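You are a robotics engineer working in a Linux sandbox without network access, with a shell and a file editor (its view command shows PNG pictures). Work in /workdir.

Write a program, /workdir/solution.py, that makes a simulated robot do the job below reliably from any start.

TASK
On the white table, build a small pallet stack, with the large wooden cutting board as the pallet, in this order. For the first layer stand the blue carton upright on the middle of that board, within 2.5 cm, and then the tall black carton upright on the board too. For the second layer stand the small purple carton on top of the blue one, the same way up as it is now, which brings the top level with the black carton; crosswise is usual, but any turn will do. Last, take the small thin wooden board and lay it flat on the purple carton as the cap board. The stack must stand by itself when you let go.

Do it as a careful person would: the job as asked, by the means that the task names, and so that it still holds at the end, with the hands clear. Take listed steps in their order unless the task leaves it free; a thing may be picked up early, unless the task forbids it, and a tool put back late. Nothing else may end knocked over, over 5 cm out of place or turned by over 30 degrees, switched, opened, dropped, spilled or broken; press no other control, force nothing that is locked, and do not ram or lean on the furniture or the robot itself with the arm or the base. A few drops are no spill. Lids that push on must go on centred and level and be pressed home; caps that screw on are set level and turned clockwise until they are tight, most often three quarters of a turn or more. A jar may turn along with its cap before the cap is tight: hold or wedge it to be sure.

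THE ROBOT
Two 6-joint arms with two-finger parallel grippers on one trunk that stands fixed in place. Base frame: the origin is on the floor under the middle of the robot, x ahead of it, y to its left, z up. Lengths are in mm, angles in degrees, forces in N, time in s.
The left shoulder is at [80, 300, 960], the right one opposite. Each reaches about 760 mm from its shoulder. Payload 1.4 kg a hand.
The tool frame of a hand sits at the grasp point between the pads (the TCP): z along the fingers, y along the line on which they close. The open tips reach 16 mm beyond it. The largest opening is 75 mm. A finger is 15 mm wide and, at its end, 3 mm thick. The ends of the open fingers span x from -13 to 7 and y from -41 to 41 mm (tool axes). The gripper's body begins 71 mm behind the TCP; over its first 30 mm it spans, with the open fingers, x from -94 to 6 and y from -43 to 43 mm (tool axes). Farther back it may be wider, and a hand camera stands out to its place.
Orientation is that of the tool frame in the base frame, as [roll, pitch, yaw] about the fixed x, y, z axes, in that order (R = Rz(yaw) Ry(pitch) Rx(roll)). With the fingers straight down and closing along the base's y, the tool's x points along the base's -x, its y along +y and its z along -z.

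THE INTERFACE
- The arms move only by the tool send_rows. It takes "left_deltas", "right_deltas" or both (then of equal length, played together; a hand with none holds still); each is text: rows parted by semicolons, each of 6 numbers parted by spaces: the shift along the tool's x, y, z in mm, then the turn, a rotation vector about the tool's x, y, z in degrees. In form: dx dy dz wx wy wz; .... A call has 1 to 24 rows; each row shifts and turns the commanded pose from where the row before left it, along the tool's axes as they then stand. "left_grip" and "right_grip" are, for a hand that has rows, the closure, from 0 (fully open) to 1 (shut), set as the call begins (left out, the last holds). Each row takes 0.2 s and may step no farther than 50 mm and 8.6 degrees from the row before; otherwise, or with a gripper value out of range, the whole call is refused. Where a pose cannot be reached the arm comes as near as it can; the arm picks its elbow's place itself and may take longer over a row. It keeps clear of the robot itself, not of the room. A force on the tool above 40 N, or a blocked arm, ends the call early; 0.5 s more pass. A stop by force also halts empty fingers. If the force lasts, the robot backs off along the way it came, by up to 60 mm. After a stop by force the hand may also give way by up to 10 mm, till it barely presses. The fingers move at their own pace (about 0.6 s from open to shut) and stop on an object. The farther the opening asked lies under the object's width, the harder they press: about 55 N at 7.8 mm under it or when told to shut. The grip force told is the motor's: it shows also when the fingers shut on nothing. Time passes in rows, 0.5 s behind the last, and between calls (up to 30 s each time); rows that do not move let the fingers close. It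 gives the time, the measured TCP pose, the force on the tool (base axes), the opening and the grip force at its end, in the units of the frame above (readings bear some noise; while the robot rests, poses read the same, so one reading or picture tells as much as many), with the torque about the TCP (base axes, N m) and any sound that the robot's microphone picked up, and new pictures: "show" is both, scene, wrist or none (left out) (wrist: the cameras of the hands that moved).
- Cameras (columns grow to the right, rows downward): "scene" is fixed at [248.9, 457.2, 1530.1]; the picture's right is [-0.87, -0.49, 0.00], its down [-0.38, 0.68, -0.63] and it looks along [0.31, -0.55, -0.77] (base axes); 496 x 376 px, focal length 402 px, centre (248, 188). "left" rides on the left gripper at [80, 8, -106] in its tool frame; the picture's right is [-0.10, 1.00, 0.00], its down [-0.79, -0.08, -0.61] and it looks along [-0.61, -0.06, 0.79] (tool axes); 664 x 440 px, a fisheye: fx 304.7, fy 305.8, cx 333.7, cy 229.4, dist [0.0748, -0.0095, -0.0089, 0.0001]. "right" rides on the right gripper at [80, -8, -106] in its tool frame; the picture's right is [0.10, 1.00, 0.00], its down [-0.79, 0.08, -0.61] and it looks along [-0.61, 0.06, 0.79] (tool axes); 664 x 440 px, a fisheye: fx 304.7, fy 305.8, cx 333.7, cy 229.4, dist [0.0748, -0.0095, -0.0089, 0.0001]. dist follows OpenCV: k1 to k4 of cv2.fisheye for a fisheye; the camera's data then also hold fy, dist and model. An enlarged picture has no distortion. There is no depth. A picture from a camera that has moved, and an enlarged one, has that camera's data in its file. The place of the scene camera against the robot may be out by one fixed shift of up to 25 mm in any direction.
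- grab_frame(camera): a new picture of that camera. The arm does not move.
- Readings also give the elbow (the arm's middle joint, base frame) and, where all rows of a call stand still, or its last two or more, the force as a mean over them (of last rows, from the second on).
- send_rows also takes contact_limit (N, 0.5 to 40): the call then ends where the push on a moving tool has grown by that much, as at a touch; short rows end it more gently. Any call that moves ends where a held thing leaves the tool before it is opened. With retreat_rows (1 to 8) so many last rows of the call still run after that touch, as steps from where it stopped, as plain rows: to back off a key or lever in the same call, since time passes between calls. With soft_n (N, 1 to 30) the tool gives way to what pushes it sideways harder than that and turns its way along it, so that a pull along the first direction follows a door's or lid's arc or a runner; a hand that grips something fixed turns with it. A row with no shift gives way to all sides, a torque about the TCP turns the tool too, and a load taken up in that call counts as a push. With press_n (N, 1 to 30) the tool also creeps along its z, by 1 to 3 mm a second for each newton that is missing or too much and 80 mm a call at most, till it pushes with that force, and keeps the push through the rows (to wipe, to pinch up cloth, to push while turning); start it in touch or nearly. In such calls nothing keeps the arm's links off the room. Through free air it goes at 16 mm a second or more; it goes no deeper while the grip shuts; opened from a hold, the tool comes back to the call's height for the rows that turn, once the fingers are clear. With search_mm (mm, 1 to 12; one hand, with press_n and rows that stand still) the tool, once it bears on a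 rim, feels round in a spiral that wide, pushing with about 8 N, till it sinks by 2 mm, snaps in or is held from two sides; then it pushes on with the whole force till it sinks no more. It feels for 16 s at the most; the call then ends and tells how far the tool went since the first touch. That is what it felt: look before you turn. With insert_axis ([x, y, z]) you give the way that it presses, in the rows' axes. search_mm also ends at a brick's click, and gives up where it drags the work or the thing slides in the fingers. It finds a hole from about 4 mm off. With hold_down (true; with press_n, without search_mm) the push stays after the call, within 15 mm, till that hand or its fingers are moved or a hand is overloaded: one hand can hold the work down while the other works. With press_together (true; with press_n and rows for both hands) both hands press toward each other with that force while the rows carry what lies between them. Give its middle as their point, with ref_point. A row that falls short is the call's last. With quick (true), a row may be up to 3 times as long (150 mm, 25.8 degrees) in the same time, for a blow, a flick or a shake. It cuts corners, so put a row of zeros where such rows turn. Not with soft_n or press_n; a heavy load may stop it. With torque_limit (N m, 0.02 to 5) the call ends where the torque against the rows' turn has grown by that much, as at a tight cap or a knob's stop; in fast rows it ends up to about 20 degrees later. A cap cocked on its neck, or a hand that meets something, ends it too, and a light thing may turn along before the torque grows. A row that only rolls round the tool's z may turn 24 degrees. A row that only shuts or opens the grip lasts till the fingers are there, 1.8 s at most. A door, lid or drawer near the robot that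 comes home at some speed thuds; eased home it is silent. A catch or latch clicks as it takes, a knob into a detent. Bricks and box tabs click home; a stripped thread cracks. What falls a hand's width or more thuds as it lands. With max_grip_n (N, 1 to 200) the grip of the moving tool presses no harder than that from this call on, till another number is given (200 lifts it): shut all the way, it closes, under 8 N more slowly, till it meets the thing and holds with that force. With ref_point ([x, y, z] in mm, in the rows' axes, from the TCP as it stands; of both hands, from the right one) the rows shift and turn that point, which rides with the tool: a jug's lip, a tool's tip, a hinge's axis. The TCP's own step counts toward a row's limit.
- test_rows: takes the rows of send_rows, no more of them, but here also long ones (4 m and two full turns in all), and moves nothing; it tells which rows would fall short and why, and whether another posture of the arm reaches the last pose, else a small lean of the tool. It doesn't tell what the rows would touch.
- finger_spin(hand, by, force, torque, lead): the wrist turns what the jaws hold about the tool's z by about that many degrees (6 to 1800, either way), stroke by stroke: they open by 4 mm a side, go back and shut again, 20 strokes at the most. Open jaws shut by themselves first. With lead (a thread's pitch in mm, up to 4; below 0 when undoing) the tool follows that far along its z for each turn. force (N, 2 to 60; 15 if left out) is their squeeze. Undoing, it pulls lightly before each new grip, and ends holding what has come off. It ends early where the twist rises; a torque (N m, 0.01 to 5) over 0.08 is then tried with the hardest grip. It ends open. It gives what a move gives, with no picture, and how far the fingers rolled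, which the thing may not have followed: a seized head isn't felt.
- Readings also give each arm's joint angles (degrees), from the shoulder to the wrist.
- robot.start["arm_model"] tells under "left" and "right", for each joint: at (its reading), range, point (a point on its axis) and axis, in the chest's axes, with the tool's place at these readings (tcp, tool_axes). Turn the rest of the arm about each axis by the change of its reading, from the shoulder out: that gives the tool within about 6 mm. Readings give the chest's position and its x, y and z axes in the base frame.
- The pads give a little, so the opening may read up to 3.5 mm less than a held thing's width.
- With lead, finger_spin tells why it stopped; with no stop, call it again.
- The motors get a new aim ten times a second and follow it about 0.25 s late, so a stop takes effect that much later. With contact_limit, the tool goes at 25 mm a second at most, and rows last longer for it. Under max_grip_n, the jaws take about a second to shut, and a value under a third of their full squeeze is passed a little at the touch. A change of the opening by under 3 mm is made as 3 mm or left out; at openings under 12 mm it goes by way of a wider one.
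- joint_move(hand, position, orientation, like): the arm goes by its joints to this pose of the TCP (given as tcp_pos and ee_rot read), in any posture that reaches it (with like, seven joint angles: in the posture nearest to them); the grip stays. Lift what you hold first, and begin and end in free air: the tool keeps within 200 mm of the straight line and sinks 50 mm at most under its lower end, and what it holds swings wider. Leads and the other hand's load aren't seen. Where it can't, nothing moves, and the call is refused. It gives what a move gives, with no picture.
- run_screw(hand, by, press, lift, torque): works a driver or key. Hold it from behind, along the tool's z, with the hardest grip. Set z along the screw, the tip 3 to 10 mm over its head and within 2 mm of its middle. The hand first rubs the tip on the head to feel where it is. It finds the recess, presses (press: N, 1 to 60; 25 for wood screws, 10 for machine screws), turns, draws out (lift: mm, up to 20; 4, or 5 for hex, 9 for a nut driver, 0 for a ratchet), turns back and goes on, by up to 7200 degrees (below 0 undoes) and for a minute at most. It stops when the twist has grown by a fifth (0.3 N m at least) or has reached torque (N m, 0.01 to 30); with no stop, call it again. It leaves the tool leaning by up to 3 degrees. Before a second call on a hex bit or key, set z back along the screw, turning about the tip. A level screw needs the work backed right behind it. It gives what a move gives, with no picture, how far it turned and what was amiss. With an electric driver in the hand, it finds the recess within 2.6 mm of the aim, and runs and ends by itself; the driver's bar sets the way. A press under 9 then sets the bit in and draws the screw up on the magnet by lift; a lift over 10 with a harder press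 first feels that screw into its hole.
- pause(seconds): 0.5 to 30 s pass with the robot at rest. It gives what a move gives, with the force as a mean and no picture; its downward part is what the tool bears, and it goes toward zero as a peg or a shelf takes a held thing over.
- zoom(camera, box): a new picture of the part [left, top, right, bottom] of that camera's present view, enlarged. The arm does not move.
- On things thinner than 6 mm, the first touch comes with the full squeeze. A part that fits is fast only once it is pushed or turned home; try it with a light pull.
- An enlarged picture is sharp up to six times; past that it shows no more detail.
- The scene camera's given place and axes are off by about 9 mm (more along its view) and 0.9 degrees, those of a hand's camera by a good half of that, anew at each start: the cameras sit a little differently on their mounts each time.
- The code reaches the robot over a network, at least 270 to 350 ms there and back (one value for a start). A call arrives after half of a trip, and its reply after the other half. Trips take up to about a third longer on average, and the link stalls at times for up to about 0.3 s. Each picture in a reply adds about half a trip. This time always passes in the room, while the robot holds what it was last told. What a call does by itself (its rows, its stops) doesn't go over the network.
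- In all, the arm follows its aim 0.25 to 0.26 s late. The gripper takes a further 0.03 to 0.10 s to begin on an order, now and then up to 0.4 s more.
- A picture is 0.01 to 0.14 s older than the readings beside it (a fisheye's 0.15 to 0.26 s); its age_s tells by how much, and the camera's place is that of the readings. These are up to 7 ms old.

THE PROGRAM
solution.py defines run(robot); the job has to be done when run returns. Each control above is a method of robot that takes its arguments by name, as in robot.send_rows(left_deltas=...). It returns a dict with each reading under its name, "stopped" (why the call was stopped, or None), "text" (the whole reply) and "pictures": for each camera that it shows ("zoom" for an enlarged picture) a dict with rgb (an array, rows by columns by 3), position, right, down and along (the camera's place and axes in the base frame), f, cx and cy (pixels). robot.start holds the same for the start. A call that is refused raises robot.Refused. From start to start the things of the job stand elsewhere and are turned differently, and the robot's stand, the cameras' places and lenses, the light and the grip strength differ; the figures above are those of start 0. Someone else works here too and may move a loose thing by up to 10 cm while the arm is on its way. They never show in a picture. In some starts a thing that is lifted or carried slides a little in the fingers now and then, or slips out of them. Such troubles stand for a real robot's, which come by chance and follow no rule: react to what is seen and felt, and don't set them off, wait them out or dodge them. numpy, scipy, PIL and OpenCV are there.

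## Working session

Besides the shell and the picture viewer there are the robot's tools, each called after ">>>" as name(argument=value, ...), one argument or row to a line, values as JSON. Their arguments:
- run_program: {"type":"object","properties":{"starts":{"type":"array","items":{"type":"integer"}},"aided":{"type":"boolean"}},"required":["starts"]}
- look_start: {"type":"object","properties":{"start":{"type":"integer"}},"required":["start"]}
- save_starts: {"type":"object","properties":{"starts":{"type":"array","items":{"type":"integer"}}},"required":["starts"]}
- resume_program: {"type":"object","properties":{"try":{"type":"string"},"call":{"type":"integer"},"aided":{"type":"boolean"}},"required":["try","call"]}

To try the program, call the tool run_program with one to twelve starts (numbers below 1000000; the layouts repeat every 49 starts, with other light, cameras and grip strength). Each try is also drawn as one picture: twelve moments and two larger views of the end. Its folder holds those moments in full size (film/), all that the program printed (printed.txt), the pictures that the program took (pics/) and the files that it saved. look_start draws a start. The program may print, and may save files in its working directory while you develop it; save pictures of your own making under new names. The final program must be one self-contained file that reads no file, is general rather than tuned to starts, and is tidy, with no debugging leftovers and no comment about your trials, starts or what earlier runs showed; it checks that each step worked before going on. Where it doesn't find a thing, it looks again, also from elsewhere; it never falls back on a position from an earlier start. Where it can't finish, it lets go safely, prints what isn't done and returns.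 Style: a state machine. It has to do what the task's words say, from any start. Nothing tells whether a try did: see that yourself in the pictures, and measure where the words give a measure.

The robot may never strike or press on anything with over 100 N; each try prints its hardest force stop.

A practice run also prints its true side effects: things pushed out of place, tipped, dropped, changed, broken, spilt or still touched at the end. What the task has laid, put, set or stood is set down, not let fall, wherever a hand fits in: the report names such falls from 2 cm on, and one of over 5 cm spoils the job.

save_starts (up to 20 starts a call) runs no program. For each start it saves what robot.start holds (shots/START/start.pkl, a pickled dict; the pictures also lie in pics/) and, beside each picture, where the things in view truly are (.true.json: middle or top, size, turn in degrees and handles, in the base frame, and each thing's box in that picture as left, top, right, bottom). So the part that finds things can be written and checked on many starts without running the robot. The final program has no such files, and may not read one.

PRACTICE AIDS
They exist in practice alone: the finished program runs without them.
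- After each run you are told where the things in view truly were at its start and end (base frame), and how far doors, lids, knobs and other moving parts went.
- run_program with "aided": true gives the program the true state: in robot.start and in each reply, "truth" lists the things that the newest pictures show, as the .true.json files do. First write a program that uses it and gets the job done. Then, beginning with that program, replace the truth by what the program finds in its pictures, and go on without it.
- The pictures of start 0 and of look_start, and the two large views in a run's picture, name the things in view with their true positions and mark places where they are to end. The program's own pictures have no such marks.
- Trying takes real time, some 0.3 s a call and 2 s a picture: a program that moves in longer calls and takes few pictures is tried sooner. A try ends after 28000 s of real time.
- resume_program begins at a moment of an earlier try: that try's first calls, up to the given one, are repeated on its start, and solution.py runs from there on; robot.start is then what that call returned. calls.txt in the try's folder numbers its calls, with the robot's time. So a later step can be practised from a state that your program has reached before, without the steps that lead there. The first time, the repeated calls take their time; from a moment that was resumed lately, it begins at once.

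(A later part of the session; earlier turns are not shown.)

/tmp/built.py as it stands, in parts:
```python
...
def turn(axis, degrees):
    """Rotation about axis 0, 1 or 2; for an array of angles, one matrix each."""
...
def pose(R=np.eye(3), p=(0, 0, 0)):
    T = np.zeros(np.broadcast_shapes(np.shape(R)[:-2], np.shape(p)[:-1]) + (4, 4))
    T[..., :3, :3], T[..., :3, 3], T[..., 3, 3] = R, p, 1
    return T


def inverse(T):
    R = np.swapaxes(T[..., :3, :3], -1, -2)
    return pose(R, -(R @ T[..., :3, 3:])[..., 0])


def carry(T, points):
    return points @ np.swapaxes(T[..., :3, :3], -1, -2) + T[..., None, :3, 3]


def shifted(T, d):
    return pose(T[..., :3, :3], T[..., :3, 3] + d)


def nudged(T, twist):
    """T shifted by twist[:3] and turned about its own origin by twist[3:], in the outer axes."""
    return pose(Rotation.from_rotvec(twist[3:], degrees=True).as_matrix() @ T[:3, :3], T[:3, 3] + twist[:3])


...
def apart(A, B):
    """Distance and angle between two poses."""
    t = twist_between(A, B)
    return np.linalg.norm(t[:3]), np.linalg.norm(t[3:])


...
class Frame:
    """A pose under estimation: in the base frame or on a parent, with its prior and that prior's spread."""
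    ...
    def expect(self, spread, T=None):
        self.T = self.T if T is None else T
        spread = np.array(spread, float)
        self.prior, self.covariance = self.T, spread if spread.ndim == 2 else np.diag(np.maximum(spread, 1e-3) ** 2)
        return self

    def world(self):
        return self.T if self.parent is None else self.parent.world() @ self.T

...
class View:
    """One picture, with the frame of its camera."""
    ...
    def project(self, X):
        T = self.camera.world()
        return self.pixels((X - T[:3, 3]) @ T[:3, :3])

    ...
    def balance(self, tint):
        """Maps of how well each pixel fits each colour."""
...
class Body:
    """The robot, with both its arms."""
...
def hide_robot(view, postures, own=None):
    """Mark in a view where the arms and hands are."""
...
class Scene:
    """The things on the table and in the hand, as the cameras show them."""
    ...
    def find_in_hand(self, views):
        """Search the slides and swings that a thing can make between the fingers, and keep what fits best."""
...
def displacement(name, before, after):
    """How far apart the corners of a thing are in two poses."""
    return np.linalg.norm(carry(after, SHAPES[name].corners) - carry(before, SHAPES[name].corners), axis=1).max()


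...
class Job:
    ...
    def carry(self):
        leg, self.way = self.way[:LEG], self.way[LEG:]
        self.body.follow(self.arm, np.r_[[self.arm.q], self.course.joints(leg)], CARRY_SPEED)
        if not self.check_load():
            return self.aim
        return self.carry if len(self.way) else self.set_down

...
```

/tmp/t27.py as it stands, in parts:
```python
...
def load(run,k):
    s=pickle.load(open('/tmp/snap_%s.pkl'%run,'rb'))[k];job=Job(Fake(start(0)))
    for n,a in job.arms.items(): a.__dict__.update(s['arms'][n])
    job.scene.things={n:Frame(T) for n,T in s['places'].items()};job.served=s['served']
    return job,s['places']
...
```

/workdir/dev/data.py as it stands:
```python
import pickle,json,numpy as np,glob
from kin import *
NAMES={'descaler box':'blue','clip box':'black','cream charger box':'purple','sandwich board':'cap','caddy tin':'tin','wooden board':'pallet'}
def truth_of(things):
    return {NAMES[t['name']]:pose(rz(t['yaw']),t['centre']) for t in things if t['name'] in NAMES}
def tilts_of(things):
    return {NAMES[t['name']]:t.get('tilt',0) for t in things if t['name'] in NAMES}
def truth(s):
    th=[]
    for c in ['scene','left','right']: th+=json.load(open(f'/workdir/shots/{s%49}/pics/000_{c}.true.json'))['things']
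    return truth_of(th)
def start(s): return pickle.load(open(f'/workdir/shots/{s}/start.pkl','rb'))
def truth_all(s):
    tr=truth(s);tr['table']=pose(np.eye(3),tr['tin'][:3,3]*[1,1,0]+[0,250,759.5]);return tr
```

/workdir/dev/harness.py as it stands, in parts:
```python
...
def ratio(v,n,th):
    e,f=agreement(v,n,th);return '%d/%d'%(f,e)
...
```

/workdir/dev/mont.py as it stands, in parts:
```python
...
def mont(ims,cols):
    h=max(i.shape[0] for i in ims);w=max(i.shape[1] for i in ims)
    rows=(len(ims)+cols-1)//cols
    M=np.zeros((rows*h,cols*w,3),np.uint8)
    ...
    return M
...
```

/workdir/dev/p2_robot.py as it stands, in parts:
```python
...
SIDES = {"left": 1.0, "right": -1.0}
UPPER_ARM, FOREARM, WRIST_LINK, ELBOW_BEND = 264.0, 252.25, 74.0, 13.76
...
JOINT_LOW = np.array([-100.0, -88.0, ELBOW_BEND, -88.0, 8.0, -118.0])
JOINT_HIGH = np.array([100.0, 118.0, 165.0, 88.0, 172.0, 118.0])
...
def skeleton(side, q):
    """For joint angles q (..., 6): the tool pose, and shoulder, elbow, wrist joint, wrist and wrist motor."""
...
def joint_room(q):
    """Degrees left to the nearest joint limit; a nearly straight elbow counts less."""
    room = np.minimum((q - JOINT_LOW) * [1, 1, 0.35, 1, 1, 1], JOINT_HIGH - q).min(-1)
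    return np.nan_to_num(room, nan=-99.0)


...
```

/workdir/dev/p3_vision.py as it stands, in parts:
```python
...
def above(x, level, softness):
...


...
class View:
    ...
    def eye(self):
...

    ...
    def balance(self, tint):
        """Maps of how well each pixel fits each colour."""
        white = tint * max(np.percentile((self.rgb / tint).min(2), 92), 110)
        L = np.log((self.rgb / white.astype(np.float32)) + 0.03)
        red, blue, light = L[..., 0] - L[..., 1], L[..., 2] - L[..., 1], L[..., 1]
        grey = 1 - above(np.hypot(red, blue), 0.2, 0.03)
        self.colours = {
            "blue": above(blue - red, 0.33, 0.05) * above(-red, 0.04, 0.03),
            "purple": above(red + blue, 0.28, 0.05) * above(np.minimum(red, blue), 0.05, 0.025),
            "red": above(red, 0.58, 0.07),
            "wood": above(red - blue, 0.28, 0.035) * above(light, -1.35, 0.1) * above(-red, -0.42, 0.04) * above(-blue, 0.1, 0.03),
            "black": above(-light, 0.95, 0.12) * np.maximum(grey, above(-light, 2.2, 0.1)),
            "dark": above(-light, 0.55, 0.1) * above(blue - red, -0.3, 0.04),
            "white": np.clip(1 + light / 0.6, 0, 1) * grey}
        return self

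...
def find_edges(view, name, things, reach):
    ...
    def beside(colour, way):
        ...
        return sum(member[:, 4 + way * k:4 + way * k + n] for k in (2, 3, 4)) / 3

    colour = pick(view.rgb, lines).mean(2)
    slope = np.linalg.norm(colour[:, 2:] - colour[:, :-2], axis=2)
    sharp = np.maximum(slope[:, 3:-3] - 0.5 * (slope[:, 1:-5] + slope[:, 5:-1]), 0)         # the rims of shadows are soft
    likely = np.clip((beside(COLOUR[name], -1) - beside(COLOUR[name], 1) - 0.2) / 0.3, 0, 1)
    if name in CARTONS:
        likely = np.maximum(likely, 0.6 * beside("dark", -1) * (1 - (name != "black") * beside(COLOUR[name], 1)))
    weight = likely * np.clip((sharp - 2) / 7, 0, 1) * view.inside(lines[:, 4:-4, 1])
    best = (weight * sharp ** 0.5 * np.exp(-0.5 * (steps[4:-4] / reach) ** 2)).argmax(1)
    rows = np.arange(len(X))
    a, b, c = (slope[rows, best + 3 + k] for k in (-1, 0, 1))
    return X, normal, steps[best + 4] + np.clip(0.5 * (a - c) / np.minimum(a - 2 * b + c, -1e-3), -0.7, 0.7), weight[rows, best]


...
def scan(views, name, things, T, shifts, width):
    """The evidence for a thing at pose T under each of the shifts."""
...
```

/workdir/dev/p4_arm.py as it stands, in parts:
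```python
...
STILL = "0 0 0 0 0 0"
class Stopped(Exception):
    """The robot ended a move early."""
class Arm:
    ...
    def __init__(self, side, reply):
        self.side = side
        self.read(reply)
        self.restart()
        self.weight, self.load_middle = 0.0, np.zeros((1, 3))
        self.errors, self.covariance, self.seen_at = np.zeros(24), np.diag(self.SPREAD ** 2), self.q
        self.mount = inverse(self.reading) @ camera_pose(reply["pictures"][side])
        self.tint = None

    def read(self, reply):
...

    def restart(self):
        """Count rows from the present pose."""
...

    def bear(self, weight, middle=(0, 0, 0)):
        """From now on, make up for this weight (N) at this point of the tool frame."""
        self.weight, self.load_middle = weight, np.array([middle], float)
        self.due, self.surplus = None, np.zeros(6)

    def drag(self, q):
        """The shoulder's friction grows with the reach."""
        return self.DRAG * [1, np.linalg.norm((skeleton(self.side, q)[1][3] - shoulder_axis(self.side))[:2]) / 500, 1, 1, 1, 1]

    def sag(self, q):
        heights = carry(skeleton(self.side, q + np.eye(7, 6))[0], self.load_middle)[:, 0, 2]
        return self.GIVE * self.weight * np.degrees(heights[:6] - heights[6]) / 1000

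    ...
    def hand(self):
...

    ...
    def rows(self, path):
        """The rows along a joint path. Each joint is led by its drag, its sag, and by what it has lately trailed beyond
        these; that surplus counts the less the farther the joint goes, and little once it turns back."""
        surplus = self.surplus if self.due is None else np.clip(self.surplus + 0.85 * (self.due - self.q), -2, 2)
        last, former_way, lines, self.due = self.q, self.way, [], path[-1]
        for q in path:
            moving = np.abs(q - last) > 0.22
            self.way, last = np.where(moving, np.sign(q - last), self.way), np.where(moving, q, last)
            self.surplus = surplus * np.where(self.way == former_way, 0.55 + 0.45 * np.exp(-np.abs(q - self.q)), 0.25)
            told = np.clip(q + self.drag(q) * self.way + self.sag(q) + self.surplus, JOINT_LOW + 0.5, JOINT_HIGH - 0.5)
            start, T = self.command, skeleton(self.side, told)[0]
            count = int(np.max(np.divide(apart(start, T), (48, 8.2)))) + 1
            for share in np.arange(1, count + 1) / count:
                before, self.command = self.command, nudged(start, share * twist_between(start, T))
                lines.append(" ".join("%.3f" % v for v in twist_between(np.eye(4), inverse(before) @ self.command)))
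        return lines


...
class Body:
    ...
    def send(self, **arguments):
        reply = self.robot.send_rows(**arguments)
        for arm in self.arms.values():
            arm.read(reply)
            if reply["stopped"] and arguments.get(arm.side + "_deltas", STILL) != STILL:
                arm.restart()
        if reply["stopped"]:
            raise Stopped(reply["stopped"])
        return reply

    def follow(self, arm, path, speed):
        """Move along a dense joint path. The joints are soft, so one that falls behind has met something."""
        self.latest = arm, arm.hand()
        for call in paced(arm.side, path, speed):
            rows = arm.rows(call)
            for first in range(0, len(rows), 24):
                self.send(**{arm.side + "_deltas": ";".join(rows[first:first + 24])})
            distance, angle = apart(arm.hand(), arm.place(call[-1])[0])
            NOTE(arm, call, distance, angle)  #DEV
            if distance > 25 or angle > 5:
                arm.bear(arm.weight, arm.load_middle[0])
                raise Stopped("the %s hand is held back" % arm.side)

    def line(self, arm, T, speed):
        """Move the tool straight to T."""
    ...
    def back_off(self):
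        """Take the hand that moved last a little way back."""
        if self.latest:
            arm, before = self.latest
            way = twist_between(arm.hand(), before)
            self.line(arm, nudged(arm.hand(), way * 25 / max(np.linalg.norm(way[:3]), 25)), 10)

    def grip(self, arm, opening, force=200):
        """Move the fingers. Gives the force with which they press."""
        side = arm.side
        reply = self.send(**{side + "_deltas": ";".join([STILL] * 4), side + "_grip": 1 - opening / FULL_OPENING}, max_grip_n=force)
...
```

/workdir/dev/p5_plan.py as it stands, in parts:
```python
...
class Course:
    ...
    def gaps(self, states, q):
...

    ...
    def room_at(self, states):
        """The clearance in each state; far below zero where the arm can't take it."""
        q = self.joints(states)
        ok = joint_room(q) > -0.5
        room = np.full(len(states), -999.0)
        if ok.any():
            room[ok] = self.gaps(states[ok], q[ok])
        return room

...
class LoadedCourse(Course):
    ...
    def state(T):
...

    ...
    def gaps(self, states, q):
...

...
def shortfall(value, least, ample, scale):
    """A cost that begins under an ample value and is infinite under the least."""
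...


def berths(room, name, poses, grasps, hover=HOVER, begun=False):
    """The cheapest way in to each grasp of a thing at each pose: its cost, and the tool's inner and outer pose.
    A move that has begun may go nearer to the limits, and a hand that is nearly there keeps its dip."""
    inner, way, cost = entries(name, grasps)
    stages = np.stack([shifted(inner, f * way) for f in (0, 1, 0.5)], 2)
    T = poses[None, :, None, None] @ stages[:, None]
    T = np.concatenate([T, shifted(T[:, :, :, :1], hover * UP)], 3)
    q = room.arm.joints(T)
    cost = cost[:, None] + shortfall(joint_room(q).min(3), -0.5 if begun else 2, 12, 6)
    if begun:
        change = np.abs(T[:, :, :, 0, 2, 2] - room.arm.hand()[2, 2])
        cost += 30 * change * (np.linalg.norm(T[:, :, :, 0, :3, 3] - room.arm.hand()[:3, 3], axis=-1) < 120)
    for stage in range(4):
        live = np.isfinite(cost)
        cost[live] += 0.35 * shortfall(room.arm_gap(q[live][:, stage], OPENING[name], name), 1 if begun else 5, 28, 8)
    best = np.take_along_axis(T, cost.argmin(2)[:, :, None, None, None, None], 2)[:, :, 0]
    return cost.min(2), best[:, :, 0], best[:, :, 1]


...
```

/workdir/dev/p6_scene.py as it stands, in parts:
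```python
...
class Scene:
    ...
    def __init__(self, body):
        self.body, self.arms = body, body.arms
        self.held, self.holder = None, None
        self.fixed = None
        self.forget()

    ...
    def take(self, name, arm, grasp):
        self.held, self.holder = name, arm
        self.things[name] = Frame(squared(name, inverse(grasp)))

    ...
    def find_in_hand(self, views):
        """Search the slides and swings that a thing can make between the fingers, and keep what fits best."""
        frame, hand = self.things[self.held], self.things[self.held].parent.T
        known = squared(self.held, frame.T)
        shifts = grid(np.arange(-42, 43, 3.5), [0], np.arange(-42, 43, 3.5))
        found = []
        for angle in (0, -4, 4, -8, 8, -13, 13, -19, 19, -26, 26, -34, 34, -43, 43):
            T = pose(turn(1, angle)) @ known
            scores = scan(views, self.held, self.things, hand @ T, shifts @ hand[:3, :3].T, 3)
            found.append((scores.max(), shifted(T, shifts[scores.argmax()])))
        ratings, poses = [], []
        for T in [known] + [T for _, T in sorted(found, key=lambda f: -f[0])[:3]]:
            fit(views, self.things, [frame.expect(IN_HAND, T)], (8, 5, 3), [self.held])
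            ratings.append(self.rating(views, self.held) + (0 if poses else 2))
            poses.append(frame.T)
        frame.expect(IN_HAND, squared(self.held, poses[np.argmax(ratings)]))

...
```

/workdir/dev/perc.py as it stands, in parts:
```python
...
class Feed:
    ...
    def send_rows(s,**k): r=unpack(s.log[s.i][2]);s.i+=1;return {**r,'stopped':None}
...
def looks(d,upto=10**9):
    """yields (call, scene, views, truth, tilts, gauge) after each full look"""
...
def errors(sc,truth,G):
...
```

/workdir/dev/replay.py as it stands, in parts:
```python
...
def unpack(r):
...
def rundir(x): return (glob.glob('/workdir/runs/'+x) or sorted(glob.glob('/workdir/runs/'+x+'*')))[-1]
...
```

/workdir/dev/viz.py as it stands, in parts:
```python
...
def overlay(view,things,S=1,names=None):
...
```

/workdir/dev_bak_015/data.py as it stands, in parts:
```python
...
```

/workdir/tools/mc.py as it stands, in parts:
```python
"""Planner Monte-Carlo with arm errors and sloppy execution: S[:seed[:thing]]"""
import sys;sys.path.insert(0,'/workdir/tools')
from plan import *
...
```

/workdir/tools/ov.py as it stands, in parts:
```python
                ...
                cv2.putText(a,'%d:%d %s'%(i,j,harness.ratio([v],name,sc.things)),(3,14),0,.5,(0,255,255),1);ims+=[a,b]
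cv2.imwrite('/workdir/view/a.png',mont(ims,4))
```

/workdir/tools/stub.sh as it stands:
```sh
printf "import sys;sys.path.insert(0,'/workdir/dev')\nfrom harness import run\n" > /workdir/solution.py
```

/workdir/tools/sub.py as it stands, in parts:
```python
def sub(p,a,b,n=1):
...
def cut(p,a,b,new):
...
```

>>> resume_program(
  try="015_start37",
  call=30,
)

```text
start 37: the program ran to its end; ended at 113 s after 10 calls; force stops 3, the hardest at 61 N; side effects: none; picture: runs/016_start37/film.png
truly, at the start (base frame, mm): descaler box middle [735.0, 74.0, 825.0], turned 0.0 degrees; fruit board top [557.0, -111.0, 774.0], turned -21.0 degrees; clip box middle [508.0, 110.0, 862.0], turned -77.0 degrees; cream charger box middle [492.0, -302.0, 795.0], turned 172.0 degrees; sandwich board middle [670.0, -370.0, 885.0], turned 0.0 degrees; wooden board middle [557.0, -111.0, 767.0], turned -21.0 degrees; caddy tin middle [670.0, -370.0, 820.0], turned 0.0 degrees
truly, at the end (base frame, mm): descaler box middle [735.0, 74.0, 825.0], turned 0.0 degrees; fruit board top [557.0, -111.0, 774.0], turned -21.0 degrees; clip box middle [508.0, 110.0, 862.0], turned -77.0 degrees; cream charger box middle [492.0, -302.0, 795.0], turned 172.0 degrees; sandwich board middle [670.0, -370.0, 885.0], turned 0.0 degrees; caddy tin middle [670.0, -370.0, 820.0], turned 0.0 degrees
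, -3.1] [10.2, -2.2, 2.1] 74.9 0.3 stopped in row 4 (left hand): the force on the tool passed its limit at 61 N (the readings are from after the stop); the commanded pose is now the measured one
still 100.1 [741.2, 210.4, 1135.2] [147.7, 79.1, 152.4] [11.7, 53.1, 0.0, 27.7, 18.9, 106.6, -3.1] [12.8, -3.0, 4.0] 74.9 0.1 None
jm 101.2 [740.9, 210.9, 1129.6] [148.4, 78.5, 153.1] [11.6, 52.7, 0.0, 29.2, 18.4, 106.6, -3.2] [-9.3, 2.2, -4.4] 74.9 0.0 None
time: 101.2
left_tcp_pos: [740.9, 210.9, 1129.6]
left_ee_rot: [148.4, 78.5, 153.1]
left_force: [-9.3, 2.2, -4.4]
left_torque: [0.0, 0.05, 0.0]
left_opening: 74.9
left_grasp_force: 0.0
left_joint angles: [11.6, 52.7, 0.0, 29.2, 18.4, 106.6, -3.2]
left_elbow: [285.1, 254.0, 1119.9]
right_tcp_pos: [299.0, -479.6, 1019.5]
right_ee_rot: [179.8, 38.0, -147.4]
right_force: [0.5, 0.6, 0.2]
right_torque: [-0.03, -0.03, 0.01]
right_opening: 74.9
right_grasp_force: 0.0
right_joint angles: [-49.9, 1.1, 0.0, 96.4, 76.9, 52.4, -80.6]
right_elbow: [75.9, -318.9, 1224.1]
chest position: [0.0, -0.1, 960.2]
chest axes: [[1.0, 0.0, 0.0], [0.0, 1.0, 0.0], [0.0, 0.0, 1.0]]
stops so far: 1, the hardest at 61 N
z+15 102.6 [740.8, 211.0, 1108.3] [151.8, 75.1, 156.5] [11.6, 54.2, 0.0, 28.3, 21.2, 106.7, -3.2] [7.3, -1.5, 1.1] 74.9 0.0 stopped in row 3 (left hand): the force on the tool passed its limit at 59 N (the readings are from after the stop); the commanded pose is now the measured one
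z+15 104.0 [737.5, 212.1, 1063.5] [155.6, 68.5, 160.2] [11.6, 55.9, 0.0, 29.9, 24.6, 106.6, -3.2] [-11.3, 0.9, -10.3] 74.9 0.0 stopped in row 3 (left hand): the force on the tool passed its limit at 40 N (the readings are from after the stop); the commanded pose is now the measured one
z-15 105.5 [737.4, 211.2, 1088.4] [153.0, 73.6, 157.6] [11.7, 50.9, 0.0, 37.8, 16.5, 106.6, -3.2] [13.7, -3.8, 4.3] 74.9 0.0 None
z-15 106.9 [735.6, 212.6, 1075.9] [152.8, 74.0, 157.4] [11.6, 48.3, 0.0, 45.8, 10.8, 106.6, -3.2] [13.2, -2.7, 3.3] 74.9 0.1 None
z-15 108.4 [733.8, 212.4, 1055.7] [153.2, 73.3, 157.8] [11.6, 47.3, 0.0, 51.5, 6.7, 106.6, -3.2] [11.0, -2.1, 1.8] 74.9 0.1 None
z-15 109.9 [733.0, 212.6, 1041.6] [153.1, 73.4, 157.8] [11.6, 46.7, 0.0, 56.1, 2.7, 106.6, -3.2] [10.4, -2.3, 1.7] 74.9 0.1 None
z+15 111.3 [732.7, 212.6, 1065.6] [152.3, 74.6, 156.9] [11.6, 46.2, 0.0, 52.4, 5.5, 106.6, -3.2] [-6.1, 1.3, -1.7] 74.9 0.1 None
z+15 112.8 [732.5, 211.7, 1088.6] [151.7, 75.3, 156.3] [11.7, 46.7, 0.0, 46.9, 9.9, 106.6, -3.2] [-15.7, 3.1, -5.5] 74.9 0.1 None
```

```bash
cd /workdir; cat > /tmp/f3.py <<'E'
import sys;sys.path.insert(0,'/workdir/dev')
from p4_arm import *
import glob,pickle
np.set_printoptions(precision=1,suppress=True,linewidth=220)
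O=[]
for d in sorted(glob.glob('runs/01[45]_*')):
    L=pickle.load(open(d+'/log.pkl','rb'))
    rd=lambda r,s:pose(Rotation.from_euler('xyz',r[s+'_ee_rot'],degrees=True).as_matrix(),r[s+'_tcp_pos'])
    C={s:rd(L[0][2],s) for s in SIDES};P=dict(C);bad=False
    for i,(n,k,r) in enumerate(L):
        if n=='send_rows':
            for s in SIDES:
                if s+'_deltas' in k and k[s+'_deltas']!=STILL and not bad:
                    c0=C[s]
                    for x in k[s+'_deltas'].split(';'): C[s]=C[s]@nudged(np.eye(4),np.array(x.split(),float))
                    T=rd(r,s);O.append((*apart(C[s],T),apart(c0,C[s])[0],apart(P[s],T)[0],k[s+'_deltas'].count(';')+1,d[5:],i,r['stopped'] and r['stopped'][:60]));P[s]=T
            bad|=bool(r['stopped'])
for o in sorted(O,key=lambda o:-o[0])[:14]: print('err %.0f mm %.1f deg cmd %.0f moved %.0f rows %d'%o[:5],*o[5:])
print()
for o in sorted(O,key=lambda o:o[3]-o[2])[:14]: print('err %.0f mm %.1f deg cmd %.0f moved %.0f rows %d'%o[:5],*o[5:])
E
python3 /tmp/f3.py
cat > solution.py <<'E'
import sys;sys.path.insert(0,'/workdir/dev')
from p4_arm import *
np.set_printoptions(precision=1,suppress=True,linewidth=200)
def run(robot):
    def show(t,r): print(t,r['time'],r['left_tcp_pos'],r['left_ee_rot'],r['left_joint angles'],r['left_force'],r['left_opening'],r['stopped'])
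    r=r0=robot.start;show('start',r)
    R=Rotation.from_euler('xyz',r0['left_ee_rot'],degrees=True).as_matrix()
    def go(d):
        r=robot.send_rows(left_deltas=';'.join([' '.join('%.3f'%v for v in np.r_[R.T@np.array(d)/4,0,0,0])]*4));show(d,r);return r
    go((-50,15,0))
    for d in (40,-40,-40,40): r=go((0,0,d))
    P=list(np.array(r0['left_tcp_pos'])+(-50,15,0))
    r=robot.joint_move(hand='left',position=P,orientation=r0['left_ee_rot'],like=r['left_joint angles']);show('jm',r)
    for d in (40,-40,-40,40): go((0,0,d))
E
```

```text
err 67 mm 5.4 deg cmd 127 moved 82 rows 7 015_start37 30 stopped in row 4 (left hand): the force on the tool passed i
err 64 mm 8.8 deg cmd 54 moved 3 rows 5 015_start26 50 stopped in row 5 (left hand): the arm was blocked; the comma
err 56 mm 7.0 deg cmd 54 moved 10 rows 5 015_start23 54 None
err 55 mm 7.0 deg cmd 47 moved 9 rows 5 015_start4 49 None
err 54 mm 6.6 deg cmd 15 moved 16 rows 6 015_start23 55 None
err 52 mm 6.7 deg cmd 52 moved 45 rows 7 014_start4 56 None
err 50 mm 6.7 deg cmd 55 moved 50 rows 6 015_start25 145 None
err 50 mm 7.2 deg cmd 43 moved 42 rows 7 015_start23 58 None
err 49 mm 6.8 deg cmd 64 moved 9 rows 5 015_start28 60 None
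err 49 mm 6.0 deg cmd 48 moved 3 rows 5 014_start4 49 None
err 49 mm 6.9 deg cmd 51 moved 51 rows 6 014_start3 146 None
err 48 mm 6.6 deg cmd 59 moved 55 rows 6 015_start28 64 None
err 48 mm 5.7 deg cmd 41 moved 5 rows 5 015_start27 201 None
err 48 mm 6.5 deg cmd 53 moved 52 rows 7 014_start4 68 None

err 28 mm 3.9 deg cmd 72 moved 16 rows 5 015_start17 491 None
err 49 mm 6.8 deg cmd 64 moved 9 rows 5 015_start28 60 None
err 19 mm 3.0 deg cmd 67 moved 14 rows 11 015_start17 433 None
err 47 mm 6.3 deg cmd 64 moved 12 rows 5 015_start25 141 None
err 64 mm 8.8 deg cmd 54 moved 3 rows 5 015_start26 50 stopped in row 5 (left hand): the arm was blocked; the comma
err 32 mm 4.8 deg cmd 61 moved 11 rows 18 015_start17 328 None
err 44 mm 5.6 deg cmd 53 moved 4 rows 5 014_start28 57 None
err 18 mm 2.8 deg cmd 65 moved 17 rows 12 015_start17 415 None
err 43 mm 5.5 deg cmd 50 moved 3 rows 5 014_start11 148 None
err 17 mm 3.0 deg cmd 54 moved 8 rows 9 015_start17 297 None
err 49 mm 6.0 deg cmd 48 moved 3 rows 5 014_start4 49 None
err 67 mm 5.4 deg cmd 127 moved 82 rows 7 015_start37 30 stopped in row 4 (left hand): the force on the tool passed i
err 17 mm 2.9 deg cmd 58 moved 14 rows 10 015_start17 237 None
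err 56 mm 7.0 deg cmd 54 moved 10 rows 5 015_start23 54 None
```

>>> resume_program(
  try="015_start37",
  call=34,
)

```text
start 37: the program ran to its end; ended at 128 s after 10 calls; force stops 2, the hardest at 61 N; side effects: none; picture: runs/017_start37/film.png
truly, at the start (base frame, mm): descaler box middle [735.0, 74.0, 825.0], turned 0.0 degrees; fruit board top [557.0, -111.0, 774.0], turned -21.0 degrees; clip box middle [508.0, 110.0, 862.0], turned -77.0 degrees; cream charger box middle [492.0, -302.0, 795.0], turned 172.0 degrees; sandwich board middle [670.0, -370.0, 885.0], turned 0.0 degrees; wooden board middle [557.0, -111.0, 767.0], turned -21.0 degrees; caddy tin middle [670.0, -370.0, 820.0], turned 0.0 degrees
truly, at the end (base frame, mm): descaler box middle [735.0, 74.0, 825.0], turned 0.0 degrees; fruit board top [557.0, -111.0, 774.0], turned -21.0 degrees; clip box middle [508.0, 110.0, 862.0], turned -77.0 degrees; cream charger box middle [492.0, -302.0, 795.0], turned 172.0 degrees; sandwich board middle [670.0, -370.0, 885.0], turned 0.0 degrees; wooden board middle [557.0, -111.0, 767.0], turned -21.0 degrees; caddy tin middle [670.0, -370.0, 820.0], turned 0.0 degrees
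start 111.7 [746.0, 140.7, 1075.1] [-167.8, 76.4, -167.1] [16.5, 58.0, 0.0, 28.7, 17.1, 106.3, 6.9] [1.5, -0.4, -3.4] 74.9 stopped in row 6 (left hand): the force on the tool passed its limit at 40 N (the readings are from after the stop); the commanded pose is now the measured one
(-50, 15, 0) 113.4 [695.6, 155.3, 1087.8] [-164.2, 77.7, -163.7] [16.5, 36.8, 0.0, 64.9, 0.7, 106.4, 6.9] [11.8, -4.0, 3.0] 74.9 None
(0, 0, 40) 115.0 [688.6, 157.7, 1158.0] [-151.0, 80.7, -150.7] [16.4, 35.1, 0.0, 55.0, 8.3, 106.3, 6.9] [-2.0, 1.4, 0.6] 74.9 None
(0, 0, -40) 116.7 [693.9, 156.7, 1101.5] [-159.6, 79.0, -159.1] [16.4, 35.7, 0.0, 65.0, 0.0, 106.3, 6.9] [8.8, -2.8, 3.8] 74.9 None
(0, 0, -40) 118.3 [696.0, 155.8, 1068.4] [-157.2, 79.6, -156.8] [16.4, 36.1, 0.0, 72.4, -8.5, 106.3, 6.9] [4.7, -1.5, 2.9] 74.9 None
(0, 0, 40) 120.0 [694.3, 156.6, 1096.6] [-159.8, 79.0, -159.3] [16.4, 35.7, 0.0, 66.0, -1.0, 106.3, 6.9] [-3.5, 0.3, -2.9] 74.9 None
jm 121.1 [693.8, 155.7, 1084.1] [-165.0, 77.4, -164.5] [16.5, 36.4, 0.0, 66.0, 0.2, 106.3, 6.9] [-6.5, 1.9, -1.6] 74.9 None
(0, 0, 40) 122.8 [693.5, 155.4, 1119.4] [-165.7, 77.2, -165.2] [16.5, 37.6, 0.0, 55.8, 9.6, 106.3, 6.9] [-12.9, 3.9, -5.7] 74.9 None
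(0, 0, -40) 124.5 [696.6, 155.0, 1066.2] [-169.7, 75.5, -169.0] [16.5, 38.2, 0.0, 65.2, 1.4, 106.3, 6.9] [7.4, -1.9, 0.8] 74.9 None
(0, 0, -40) 126.2 [697.2, 155.3, 1032.8] [-168.3, 76.1, -167.6] [16.5, 38.6, 0.0, 72.8, -7.2, 106.3, 6.9] [7.2, -1.9, 2.1] 74.9 None
(0, 0, 40) 127.8 [696.5, 155.1, 1062.0] [-169.5, 75.6, -168.8] [16.5, 38.2, 0.0, 66.3, 0.3, 106.3, 6.9] [-1.8, 0.8, -2.6] 74.9 None
```

```bash
cd /workdir; sh tools/stub.sh; cat > /tmp/e.py <<'E'
import sys;sys.path.insert(0,'/workdir/tools')
from sub import *
# elbow
sub('p2_robot.py','''    """Degrees left to the nearest joint limit; a nearly straight elbow counts less."""
    room = np.minimum((q - JOINT_LOW) * [1, 1, 0.35, 1, 1, 1], JOINT_HIGH - q).min(-1)
    return np.nan_to_num(room, nan=-99.0)
''','''    """Degrees left to the nearest joint limit."""
    return np.nan_to_num(np.minimum(q - JOINT_LOW, JOINT_HIGH - q).min(-1), nan=-99.0)


def elbow_room(q):
    """Degrees left till the arm is so nearly straight that its own friction reads as a great force."""
    return np.nan_to_num(q[..., 2] - ELBOW_BEND - 11, nan=-99.0)
''')
sub('p5_plan.py','''        """The clearance in each state; far below zero where the arm can't take it."""''','''        """The clearance in each state. A stretched arm counts as having little, a state out of reach as far less than none."""''')
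sub('p5_plan.py','room[ok] = self.gaps(states[ok], q[ok])','room[ok] = np.minimum(self.gaps(states[ok], q[ok]), 2.5 * elbow_room(q[ok]))')
sub('p5_plan.py','''    cost = cost[:, None] + shortfall(joint_room(q).min(3), -0.5 if begun else 2, 12, 6)
''','''    cost = cost[:, None] + shortfall(joint_room(q).min(3), -0.5 if begun else 2, 12, 6)
    cost += shortfall(elbow_room(q).min(3), 2 if begun else 7, 25, 10)
''')
# load ramp
sub('p4_arm.py','''        self.weight, self.load_middle = 0.0, np.zeros((1, 3))
''','''        self.weight, self.borne, self.load_middle = 0.0, 0.0, np.zeros((1, 3))
        self.adrift = False             # whether a stop has left the robot's aim unknown
''')
cut('p4_arm.py','    def bear(self','    def drag(self','''    def bear(self, weight, middle=None):
        """In the course of the next move, come to make up for this weight (N) at this point of the tool frame."""
        self.weight, self.due, self.surplus = weight, None, np.zeros(6)
        if middle is not None:
            self.load_middle = middle[None]

''')
sub('p4_arm.py','''    def sag(self, q):
''','''    def sag(self, q, weight):
''')
sub('p4_arm.py','return self.GIVE * self.weight * np.degrees','return self.GIVE * weight * np.degrees')
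sub('p4_arm.py','''        for q in path:
            moving''','''        weights, self.borne = np.linspace(self.borne, self.weight, len(path) + 1)[1:], self.weight
        for q, weight in zip(path, weights):
            moving''')
sub('p4_arm.py','self.sag(q) + self.surplus','self.sag(q, weight) + self.surplus')
sub('p4_arm.py','arm.bear(arm.weight, arm.load_middle[0])','arm.bear(arm.weight)')
# anchor
sub('p4_arm.py','''                arm.restart()
        if reply["stopped"]:
            raise Stopped(reply["stopped"])
        return reply
''','''                arm.restart()
                arm.adrift = True
        if reply["stopped"]:
            raise Stopped(reply["stopped"])
        return reply

    def anchor(self, arm):
        """Set the robot's aim to where the arm is, so that rows count from a known pose again."""
        T, arm.adrift = skeleton(arm.side, arm.q + arm.sag(arm.q, arm.weight))[0], False
        try:
            reply = self.robot.joint_move(hand=arm.side, position=T[:3, 3].tolist(), like=np.insert(arm.q, 2, 0).tolist(),
                                          orientation=Rotation.from_matrix(T[:3, :3]).as_euler("xyz", degrees=True).tolist())
        except self.robot.Refused:
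            return
        arm.read(reply)
        arm.restart()
        if not reply["stopped"]:
            arm.command, arm.borne = T, arm.weight
''')
sub('p4_arm.py','''        self.latest = arm, arm.hand()
        for call''','''        self.latest = arm, arm.hand()
        if arm.adrift:
            self.anchor(arm)
        for call''')
sub('p4_arm.py','''            self.line(arm, nudged(arm.hand(), way * 25 / max(np.linalg.norm(way[:3]), 25)), 10)
''','''            try:
                self.line(arm, nudged(arm.hand(), way * 25 / max(np.linalg.norm(way[:3]), 25)), 10)
            finally:
                self.latest = None
''')
# black edges
sub('p3_vision.py','''            "white": np.clip(1 + light / 0.6, 0, 1) * grey}''','''            "white": np.clip(1 + light / 0.6, 0, 1) * grey,
            "light": light}''')
sub('p3_vision.py','''    weight = likely * np.clip(''','''    if name == "black":                                                                      # near wood it takes on its hue
        inner, outer = beside("light", -1), beside("light", 1)
        likely = np.maximum(likely, 0.8 * above(-inner, 1.1, 0.1) * above(outer - inner, 0.3, 0.06))
    weight = likely * np.clip(''')
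# in hand
sub('p6_scene.py','''        self.held, self.holder = None, None
        self.fixed = None''','''        self.held, self.holder, self.first_grasp = None, None, None
        self.fixed = None''')
sub('p6_scene.py','''        self.held, self.holder = name, arm
''','''        self.held, self.holder, self.first_grasp = name, arm, grasp
''')
sub('p6_scene.py','''        """Search the slides and swings that a thing can make between the fingers, and keep what fits best."""''','''        """Search the slides and swings that a thing can make between the fingers (none lifts it), and keep what fits best."""''')
sub('p6_scene.py','''            scores = scan(views, self.held, self.things, hand @ T, shifts @ hand[:3, :3].T, 3)
''','''            scores = scan(views, self.held, self.things, hand @ T, shifts @ hand[:3, :3].T, 3)
            scores[inverse(shifted(T, shifts))[:, 2, 3] < self.first_grasp[2, 3] - 7] = -np.inf
''')
E
python3 /tmp/e.py; grep -n "bear(\|sag(" dev/p*.py tools/*.py
cat > tools/cache.py <<'E'
"""Replay perception, print errors, and cache the looks with a held thing: cache.py RUN..."""
import sys;sys.path.insert(0,'/workdir/dev')
from perc import *
import os
os.makedirs('/tmp/cache',exist_ok=True)
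for a in sys.argv[1:]:
    d=rundir(a);out=[];E={};t0=time.process_time()
    for i,sc,views,truth,tilts,G in looks(d):
        if i==0: continue
        for n,e in errors(sc,truth,G).items():
            E.setdefault(n.upper() if n==sc.held else n,[]).append((np.linalg.norm(e[:3]),i))
        if sc.held:
            out.append(dict(i=i,held=sc.held,side=sc.holder.side,first=sc.first_grasp,things={n:f.T for n,f in sc.things.items()},
              hands={s:v.camera.parent.T for s,v in zip(SIDES,views)},arms={s:(x.mount,x.tint,x.errors) for s,x in sc.arms.items()},
              fixed=(sc.fixed[0].T,sc.fixed[1]),truth=inverse(G)@truth[sc.held],tilt=tilts.get(sc.held)))
    pickle.dump(out,open('/tmp/cache/'+os.path.basename(d)+'.pkl','wb'))
    print(os.path.basename(d),'%.0fs'%(time.process_time()-t0),' '.join('%s %.0f@%d'%(n[:3],*max(e)) for n,e in E.items()),flush=True)
E
(ls -d runs/015_* runs/014_* | sed 's#runs/##' | sort -r | OMP_NUM_THREADS=1 xargs -P 2 -n 1 python3 tools/cache.py > /tmp/cache.log 2>&1; echo finished >> /tmp/cache.log) > /dev/null 2>&1 &
sleep 500; cat /tmp/cache.log
```

```text
dev/p4_arm.py:43:    def bear(self, weight, middle=None):
dev/p4_arm.py:53:    def sag(self, q, weight):
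dev/p4_arm.py:115:            told = np.clip(q + self.drag(q) * self.way + self.sag(q, weight) + self.surplus, JOINT_LOW + 0.5, JOINT_HIGH - 0.5)
dev/p4_arm.py:158:        T, arm.adrift = skeleton(arm.side, arm.q + arm.sag(arm.q, arm.weight))[0], False
dev/p4_arm.py:181:                arm.bear(arm.weight)
dev/p7_job.py:139:        self.arm.bear(0)
dev/p7_job.py:287:        self.arm.bear(WEIGHT[self.move.name], inverse(self.scene.grasp())[:3, 3])
015_start4 124s pal 4@375 blu 3@44 bla 4@296 pur 3@424 tin 8@235 cap 3@208 BLU 4@80 BLA 4@156 PUR 3@290 CAP 11@381
015_start8 152s pal 2@371 blu 3@490 pur 5@515 tin 3@445 cap 4@359 bla 3@178 BLA 9@100 BLU 3@171 PUR 4@377 CAP 3@472
015_start31 133s pal 4@112 blu 3@261 bla 4@166 pur 3@307 tin 13@398 cap 3@340 BLA 6@267 BLU 3@175 PUR 3@319 CAP 3@421
015_start37 166s pal 2@245 blu 3@86 bla 8@195 pur 3@597 tin 4@180 cap 4@491 BLA 6@177 BLU 2@301 PUR 3@449 CAP 5@569
015_start28 112s pal 2@56 blu 4@306 pur 3@356 tin 11@291 cap 3@256 bla 5@236 BLU 3@71 BLA 5@151 PUR 4@209 CAP 10@318
015_start27 113s pal 2@79 blu 2@91 bla 3@304 pur 2@393 tin 7@339 cap 3@339 BLA 9@106 BLU 2@151 PUR 4@286 CAP 4@367
```

```bash
cd /workdir; cat > tools/inhand.py <<'E'
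"""Test the in-hand search on cached looks: inhand.py STEP RUN..."""
import sys;sys.path.insert(0,'/workdir/dev')
from perc import *
def cases(a,step,who=None):
    d=rundir(a);log=pickle.load(open(d+'/log.pkl','rb'));C=pickle.load(open('/tmp/cache/'+d.split('/')[-1]+'.pkl','rb'))
    feed=Feed(log);body=Body(feed);sc=Scene(body)
    for c in [c for c in C if who in (None,c['held'])][::step]:
        r=unpack(log[c['i']][2]);z=unpack(log[c['i']+1][2]);views=[]
        for s,arm in sc.arms.items(): arm.read(r);arm.mount,arm.tint,arm.errors=c['arms'][s]
        post=[(x,x.q,x.opening) for x in sc.arms.values()];hands={s:Frame(c['hands'][s]) for s in SIDES}
        for s,arm in sc.arms.items(): views.append(hide_robot(View(r['pictures'][s],Frame(arm.mount,hands[s])).balance(arm.tint),post,arm))
        views.append(hide_robot(View(z['pictures']['zoom'],Frame(c['fixed'][0])).balance(c['fixed'][1]),post))
        sc.things={n:Frame(T) for n,T in c['things'].items()};sc.held,sc.holder=c['held'],sc.arms[c['side']];sc.things[sc.held].parent=hands[c['side']]
        yield c,sc,views
def trial(c,sc,views,slide,swing):
    f=sc.things[sc.held];T0=c['things'][sc.held];H=f.parent.T
    known=pose(turn(1,swing))@shifted(T0,H[:3,:3].T@(slide*UP));f.T=known;sc.first_grasp=inverse(known)
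    sc.find_in_hand(views);fit(views,sc.things,[f],names=[sc.held]);e=(H@f.T)[:3,3]-(H@T0)[:3,3]
    return displacement(sc.held,f.T,T0),e[2]
if __name__=='__main__':
    for a in sys.argv[2:]:
        R={}
        for c,sc,views in cases(a,int(sys.argv[1])):
            if c['held']=='cap' or np.linalg.norm((sc.things[sc.held].world())[:3,3]-c['truth'][:3,3])>6: continue
            for k,(slide,swing) in enumerate(((0,0),(12,0),(25,6))):
                d,z=trial(c,sc,views,slide,swing);R.setdefault((c['held'],k),[]).append((c['i'],d,z))
        print(a,' '.join('%s%d %d/%d%s'%(n[:3],k,sum(x[1]>7 for x in v),len(v),[(x[0],round(x[2])) for x in v if x[1]>7] or '') for (n,k),v in R.items()),flush=True)
E
sleep 570; cat /tmp/cache.log
```

```text
015_start4 124s pal 4@375 blu 3@44 bla 4@296 pur 3@424 tin 8@235 cap 3@208 BLU 4@80 BLA 4@156 PUR 3@290 CAP 11@381
015_start8 152s pal 2@371 blu 3@490 pur 5@515 tin 3@445 cap 4@359 bla 3@178 BLA 9@100 BLU 3@171 PUR 4@377 CAP 3@472
015_start31 133s pal 4@112 blu 3@261 bla 4@166 pur 3@307 tin 13@398 cap 3@340 BLA 6@267 BLU 3@175 PUR 3@319 CAP 3@421
015_start37 166s pal 2@245 blu 3@86 bla 8@195 pur 3@597 tin 4@180 cap 4@491 BLA 6@177 BLU 2@301 PUR 3@449 CAP 5@569
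015_start28 112s pal 2@56 blu 4@306 pur 3@356 tin 11@291 cap 3@256 bla 5@236 BLU 3@71 BLA 5@151 PUR 4@209 CAP 10@318
015_start27 113s pal 2@79 blu 2@91 bla 3@304 pur 2@393 tin 7@339 cap 3@339 BLA 9@106 BLU 2@151 PUR 4@286 CAP 4@367
015_start26 101s pal 2@296 blu 2@45 bla 4@241 pur 2@194 tin 10@304 cap 4@313 BLU 3@52 BLA 4@156 PUR 3@220 CAP 3@320
015_start25 130s pal 3@289 blu 4@88 bla 5@190 pur 3@359 tin 6@375 cap 4@302 BLA 8@88 BLU 3@143 PUR 5@302 CAP 5@410
015_start23 106s pal 3@252 blu 3@49 bla 6@62 pur 3@294 tin 12@268 cap 4@315 BLU 8@56 BLA 5@130 PUR 9@208 CAP 8@297
015_start24 163s pal 4@516 blu 5@510 bla 10@495 pur 4@498 tin 11@459 cap 3@347 BLU 4@153 BLA 4@269 PUR 6@328 CAP 6@486
015_start15 141s pal 4@382 blu 2@397 bla 3@332 pur 2@421 tin 4@434 cap 4@308 BLA 4@244 BLU 2@140 PUR 5@339 CAP 2@403
015_start17 274s pal 2@713 blu 3@716 bla 5@155 pur 4@722 tin 5@568 cap 2@166 BLA 63@474 BLU 3@137 PUR 4@583 CAP 5@680
014_start6 116s pal 4@155 blu 3@431 bla 4@45 pur 3@205 tin 15@443 cap 3@205 BLU 2@63 BLA 3@167 PUR 4@285 CAP 5@396
```

```bash
sleep 560; cat /tmp/cache.log | tail -n +13
```

```text
014_start6 116s pal 4@155 blu 3@431 bla 4@45 pur 3@205 tin 15@443 cap 3@205 BLU 2@63 BLA 3@167 PUR 4@285 CAP 5@396
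014_start8 313s pal 2@419 blu 8@617 pur 9@623 tin 10@432 cap 5@338 bla 3@175 BLA 11@103 BLU 3@168 PUR 3@338 CAP 5@594
014_start4 89s pal 4@250 blu 2@45 bla 6@136 pur 3@341 tin 10@250 cap 2@176 BLU 5@51 BLA 5@131 PUR 3@301
014_start37 16s pal 1@43 blu 17@46 bla 2@52 pur 1@43 tin 1@43 cap 1@57
014_start3 117s pal 2@456 blu 3@86 bla 2@241 pur 3@312 tin 2@307 cap 6@348 BLA 3@233 BLU 3@161 PUR 3@328 CAP 4@420
014_start28 113s pal 2@52 blu 2@238 pur 3@251 tin 3@203 cap 3@215 bla 5@227 BLU 2@59 BLA 5@143 PUR 4@200 CAP 6@301
014_start24 93s pal 4@177 blu 3@83 bla 6@78 pur 3@174 tin 12@258 cap 2@255 BLU 4@78 BLA 4@220 PUR 5@281
014_start22 117s pal 3@294 blu 4@70 bla 5@336 pur 3@291 tin 5@288 cap 4@291 BLA 11@70 BLU 2@161 PUR 3@348 CAP 3@427
014_start14 105s pal 4@214 blu 2@349 bla 3@101 pur 2@294 tin 10@321 cap 3@57 BLU 4@78 BLA 5@147 PUR 4@247 CAP 5@340
014_start12 99s pal 2@78 blu 2@40 bla 3@98 pur 3@165 tin 4@205 cap 4@211 BLU 3@54 BLA 3@145 PUR 4@226 CAP 3@322
014_start11 108s pal 2@201 blu 2@40 bla 4@355 pur 4@138 tin 17@188 cap 3@256 BLU 3@55 BLA 4@150 PUR 3@259 CAP 4@346
014_start1 97s pal 2@287 blu 2@236 bla 4@129 pur 3@333 tin 5@224 cap 3@185 BLU 1@55 BLA 5@167 PUR 3@236 CAP 3@309
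finished
```

```bash
cd /workdir; python3 - <<'E'
import pickle,sys;sys.path.insert(0,'dev')
from p7_job import *
np.set_printoptions(precision=0,suppress=True,linewidth=200)
import glob
for f in sorted(glob.glob('/tmp/cache/*')):
    C=pickle.load(open(f,'rb'));x=[]
    for c in C:
        T=c['hands'][c['side']]@c['things'][c['held']];e=T[:3,3]-c['truth'][:3,3]
        if np.linalg.norm(e)>7: x.append('%s@%d%s'%(c['held'][:3],c['i'],e))
    if x: print(f[11:-4],*x)
E
(ls /tmp/cache | sed 's/.pkl//' | grep 015 | OMP_NUM_THREADS=1 xargs -P 2 -n 1 timeout 500 python3 tools/inhand.py 3) 2>&1 | cut -c1-400
```

```text
014_start22 bla@67[  0.  -0. -10.] bla@70[  0.   1. -11.]
014_start8 bla@89[ 2. -1. -9.] bla@92[ 3. -1. -9.] bla@95[  3.  -2. -10.] bla@99[ 2. -2. -9.] bla@103[  3.  -2. -10.] bla@223[ 4. -1. -9.] bla@226[ 4. -2. -9.] bla@229[ 3. -3. -8.]
015_start17 bla@231[ -1.  -1. -36.] bla@234[ -2.  -1. -35.] bla@238[ -1.   4. -34.] bla@241[ -2.   3. -45.] bla@425[ -2.  -3. -44.] bla@430[ -2.  -3. -44.] bla@434[ -1.   3. -55.] bla@437[ -2.   5. -53.] bla@440[ -3.   4. -52.] bla@443[ -1.   4. -55.] bla@446[ -1.   1. -55.] bla@449[ -1.   1. -56.] bla@452[  1.  -1. -55.] bla@455[ -1.  -4. -55.] bla@458[  1.  -2. -56.] bla@462[  2.   4. -55.] bla@465[  1.   1. -58.] bla@468[ -0.   0. -59.] bla@471[  0.  -0. -57.] bla@474[  1.  -0. -63.] bla@477[  1.  -0. -44.] bla@481[  1.   1. -13.]
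015_start23 blu@56[-3.  4.  5.] pur@194[ 0.  4. -7.] pur@197[-1.  3. -7.] pur@200[-1.  4. -7.] pur@205[-1.  3. -7.] pur@208[-1.  4. -7.] cap@297[ 5.  6. -1.]
015_start25 bla@88[-0. -1. -8.]
015_start27 bla@102[ 1. -2. -7.] bla@106[ 1. -1. -9.]
015_start28 cap@309[ 3. -7.  0.] cap@312[ 0. -9.  1.] cap@318[ 3. -9.  0.] cap@321[ 2. -7.  0.]
015_start4 cap@381[ 1. 10. -4.]
015_start8 bla@94[ 2. -0. -7.] bla@97[ 3. -1. -8.] bla@100[ 3. -1. -9.] bla@231[ 3. -3. -6.]
015_start15 bla0 0/6 bla1 0/6 bla2 0/6 blu0 0/3 blu1 0/3 blu2 0/3 pur0 0/3 pur1 0/3 pur2 0/3
015_start23 blu0 0/2 blu1 0/2 blu2 0/2 bla0 0/3 bla1 1/3[(140, -29)] bla2 1/3[(140, 23)] pur0 0/1 pur1 0/1 pur2 0/1
015_start17 bla0 1/28[(274, -40)] bla1 11/28[(81, 11), (227, 10), (247, 11), (256, 12), (274, 11), (294, 11), (313, 11), (322, 9), (409, 10), (488, 10), (498, 12)] bla2 8/28[(81, 24), (256, 25), (274, 24), (294, 25), (322, -8), (409, 9), (488, 25), (516, -8)] blu0 0/2 blu1 0/2 blu2 0/2 pur0 0/5 pur1 0/5 pur2 0/5
015_start24 blu0 0/5 blu1 0/5 blu2 0/5 bla0 0/6 bla1 0/6 bla2 0/6 pur0 0/5 pur1 0/5 pur2 0/5
015_start26 blu0 0/3 blu1 0/3 blu2 0/3 bla0 0/3 bla1 0/3 bla2 0/3 pur0 0/3 pur1 0/3 pur2 0/3
015_start25 bla0 0/6 bla1 0/6 bla2 0/6 blu0 0/3 blu1 0/3 blu2 0/3 pur0 0/4 pur1 0/4 pur2 0/4
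015_start27 bla0 0/5 bla1 1/5[(94, 7)] bla2 0/5 blu0 0/3 blu1 0/3 blu2 0/3 pur0 0/4 pur1 0/4 pur2 0/4
015_start28 blu0 0/3 blu1 0/3 blu2 0/3 bla0 0/2 bla1 0/2 bla2 0/2 pur0 0/4 pur1 0/4 pur2 0/4
015_start31 bla0 0/5 bla1 0/5 bla2 0/5 blu0 0/3 blu1 0/3 blu2 0/3 pur0 0/4 pur1 0/4 pur2 0/4
015_start37 bla0 0/12 bla1 1/12[(362, -11)] bla2 0/12 blu0 0/3 blu1 0/3 blu2 0/3 pur0 0/4 pur1 0/4 pur2 0/4
015_start4 blu0 0/4 blu1 0/4 blu2 0/4 bla0 0/4 bla1 0/4 bla2 0/4 pur0 0/4 pur1 0/4 pur2 0/4
015_start8 bla0 0/7 bla1 2/7[(76, 11), (258, 12)] bla2 1/7[(246, 24)] blu0 0/3 blu1 0/3 blu2 0/3 pur0 0/4 pur1 0/4 pur2 0/4
```

```bash
cd /workdir; cat > /tmp/v1.py <<'E'
import sys;sys.path.insert(0,'/workdir/tools')
from inhand import *
ims=[]
def add(sc,views,tag,name):
    for j,v in enumerate(views):
        uv=v.project(carry(sc.things[name].world(),SHAPES[name].corners));lo,hi=uv.min(0)-30,uv.max(0)+30
        lo=np.maximum(lo,0).astype(int);hi=np.minimum(hi,v.size).astype(int)
        if (hi-lo).min()<10: lo,hi=np.zeros(2,int),v.size
        S=min(5,320/(hi-lo).max());sl=(slice(int(lo[1]*S),int(hi[1]*S)),slice(int(lo[0]*S),int(hi[0]*S)))
        a=overlay(v,sc.things,S,[name])[sl].copy();a=(255*(a/255.)**.7).astype('u1')
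        cv2.putText(a,'%s %s'%(tag,harness.ratio([v],name,sc.things)),(3,14),0,.5,(0,255,255),1);ims.append(a)
for arg in sys.argv[1:]:
    run,i,sl,sw=arg.split(':')
    for c,sc,views in cases(run,1,'black'):
        if c['i']==int(i):
            f=sc.things[sc.held];H=f.parent.T;W=f.world();W[:3,3]=c['truth'][:3,3];f.T=inverse(H)@W;fit(views,sc.things,[f.expect([1,1,1,.5,.5,.5])],(3,),[sc.held]);c['things'][sc.held]=f.T
            add(sc,views,i+' true',sc.held);d,z=trial(c,sc,views,float(sl),float(sw));add(sc,views,'%.0f'%z,sc.held);break
cv2.imwrite('/workdir/view/a.png',mont(ims,6))
E
python3 /tmp/v1.py 015_start17:231:0:0 015_start17:256:25:6 015_start23:140:12:0 015_start8:246:25:6
```

```text
(no output)
```

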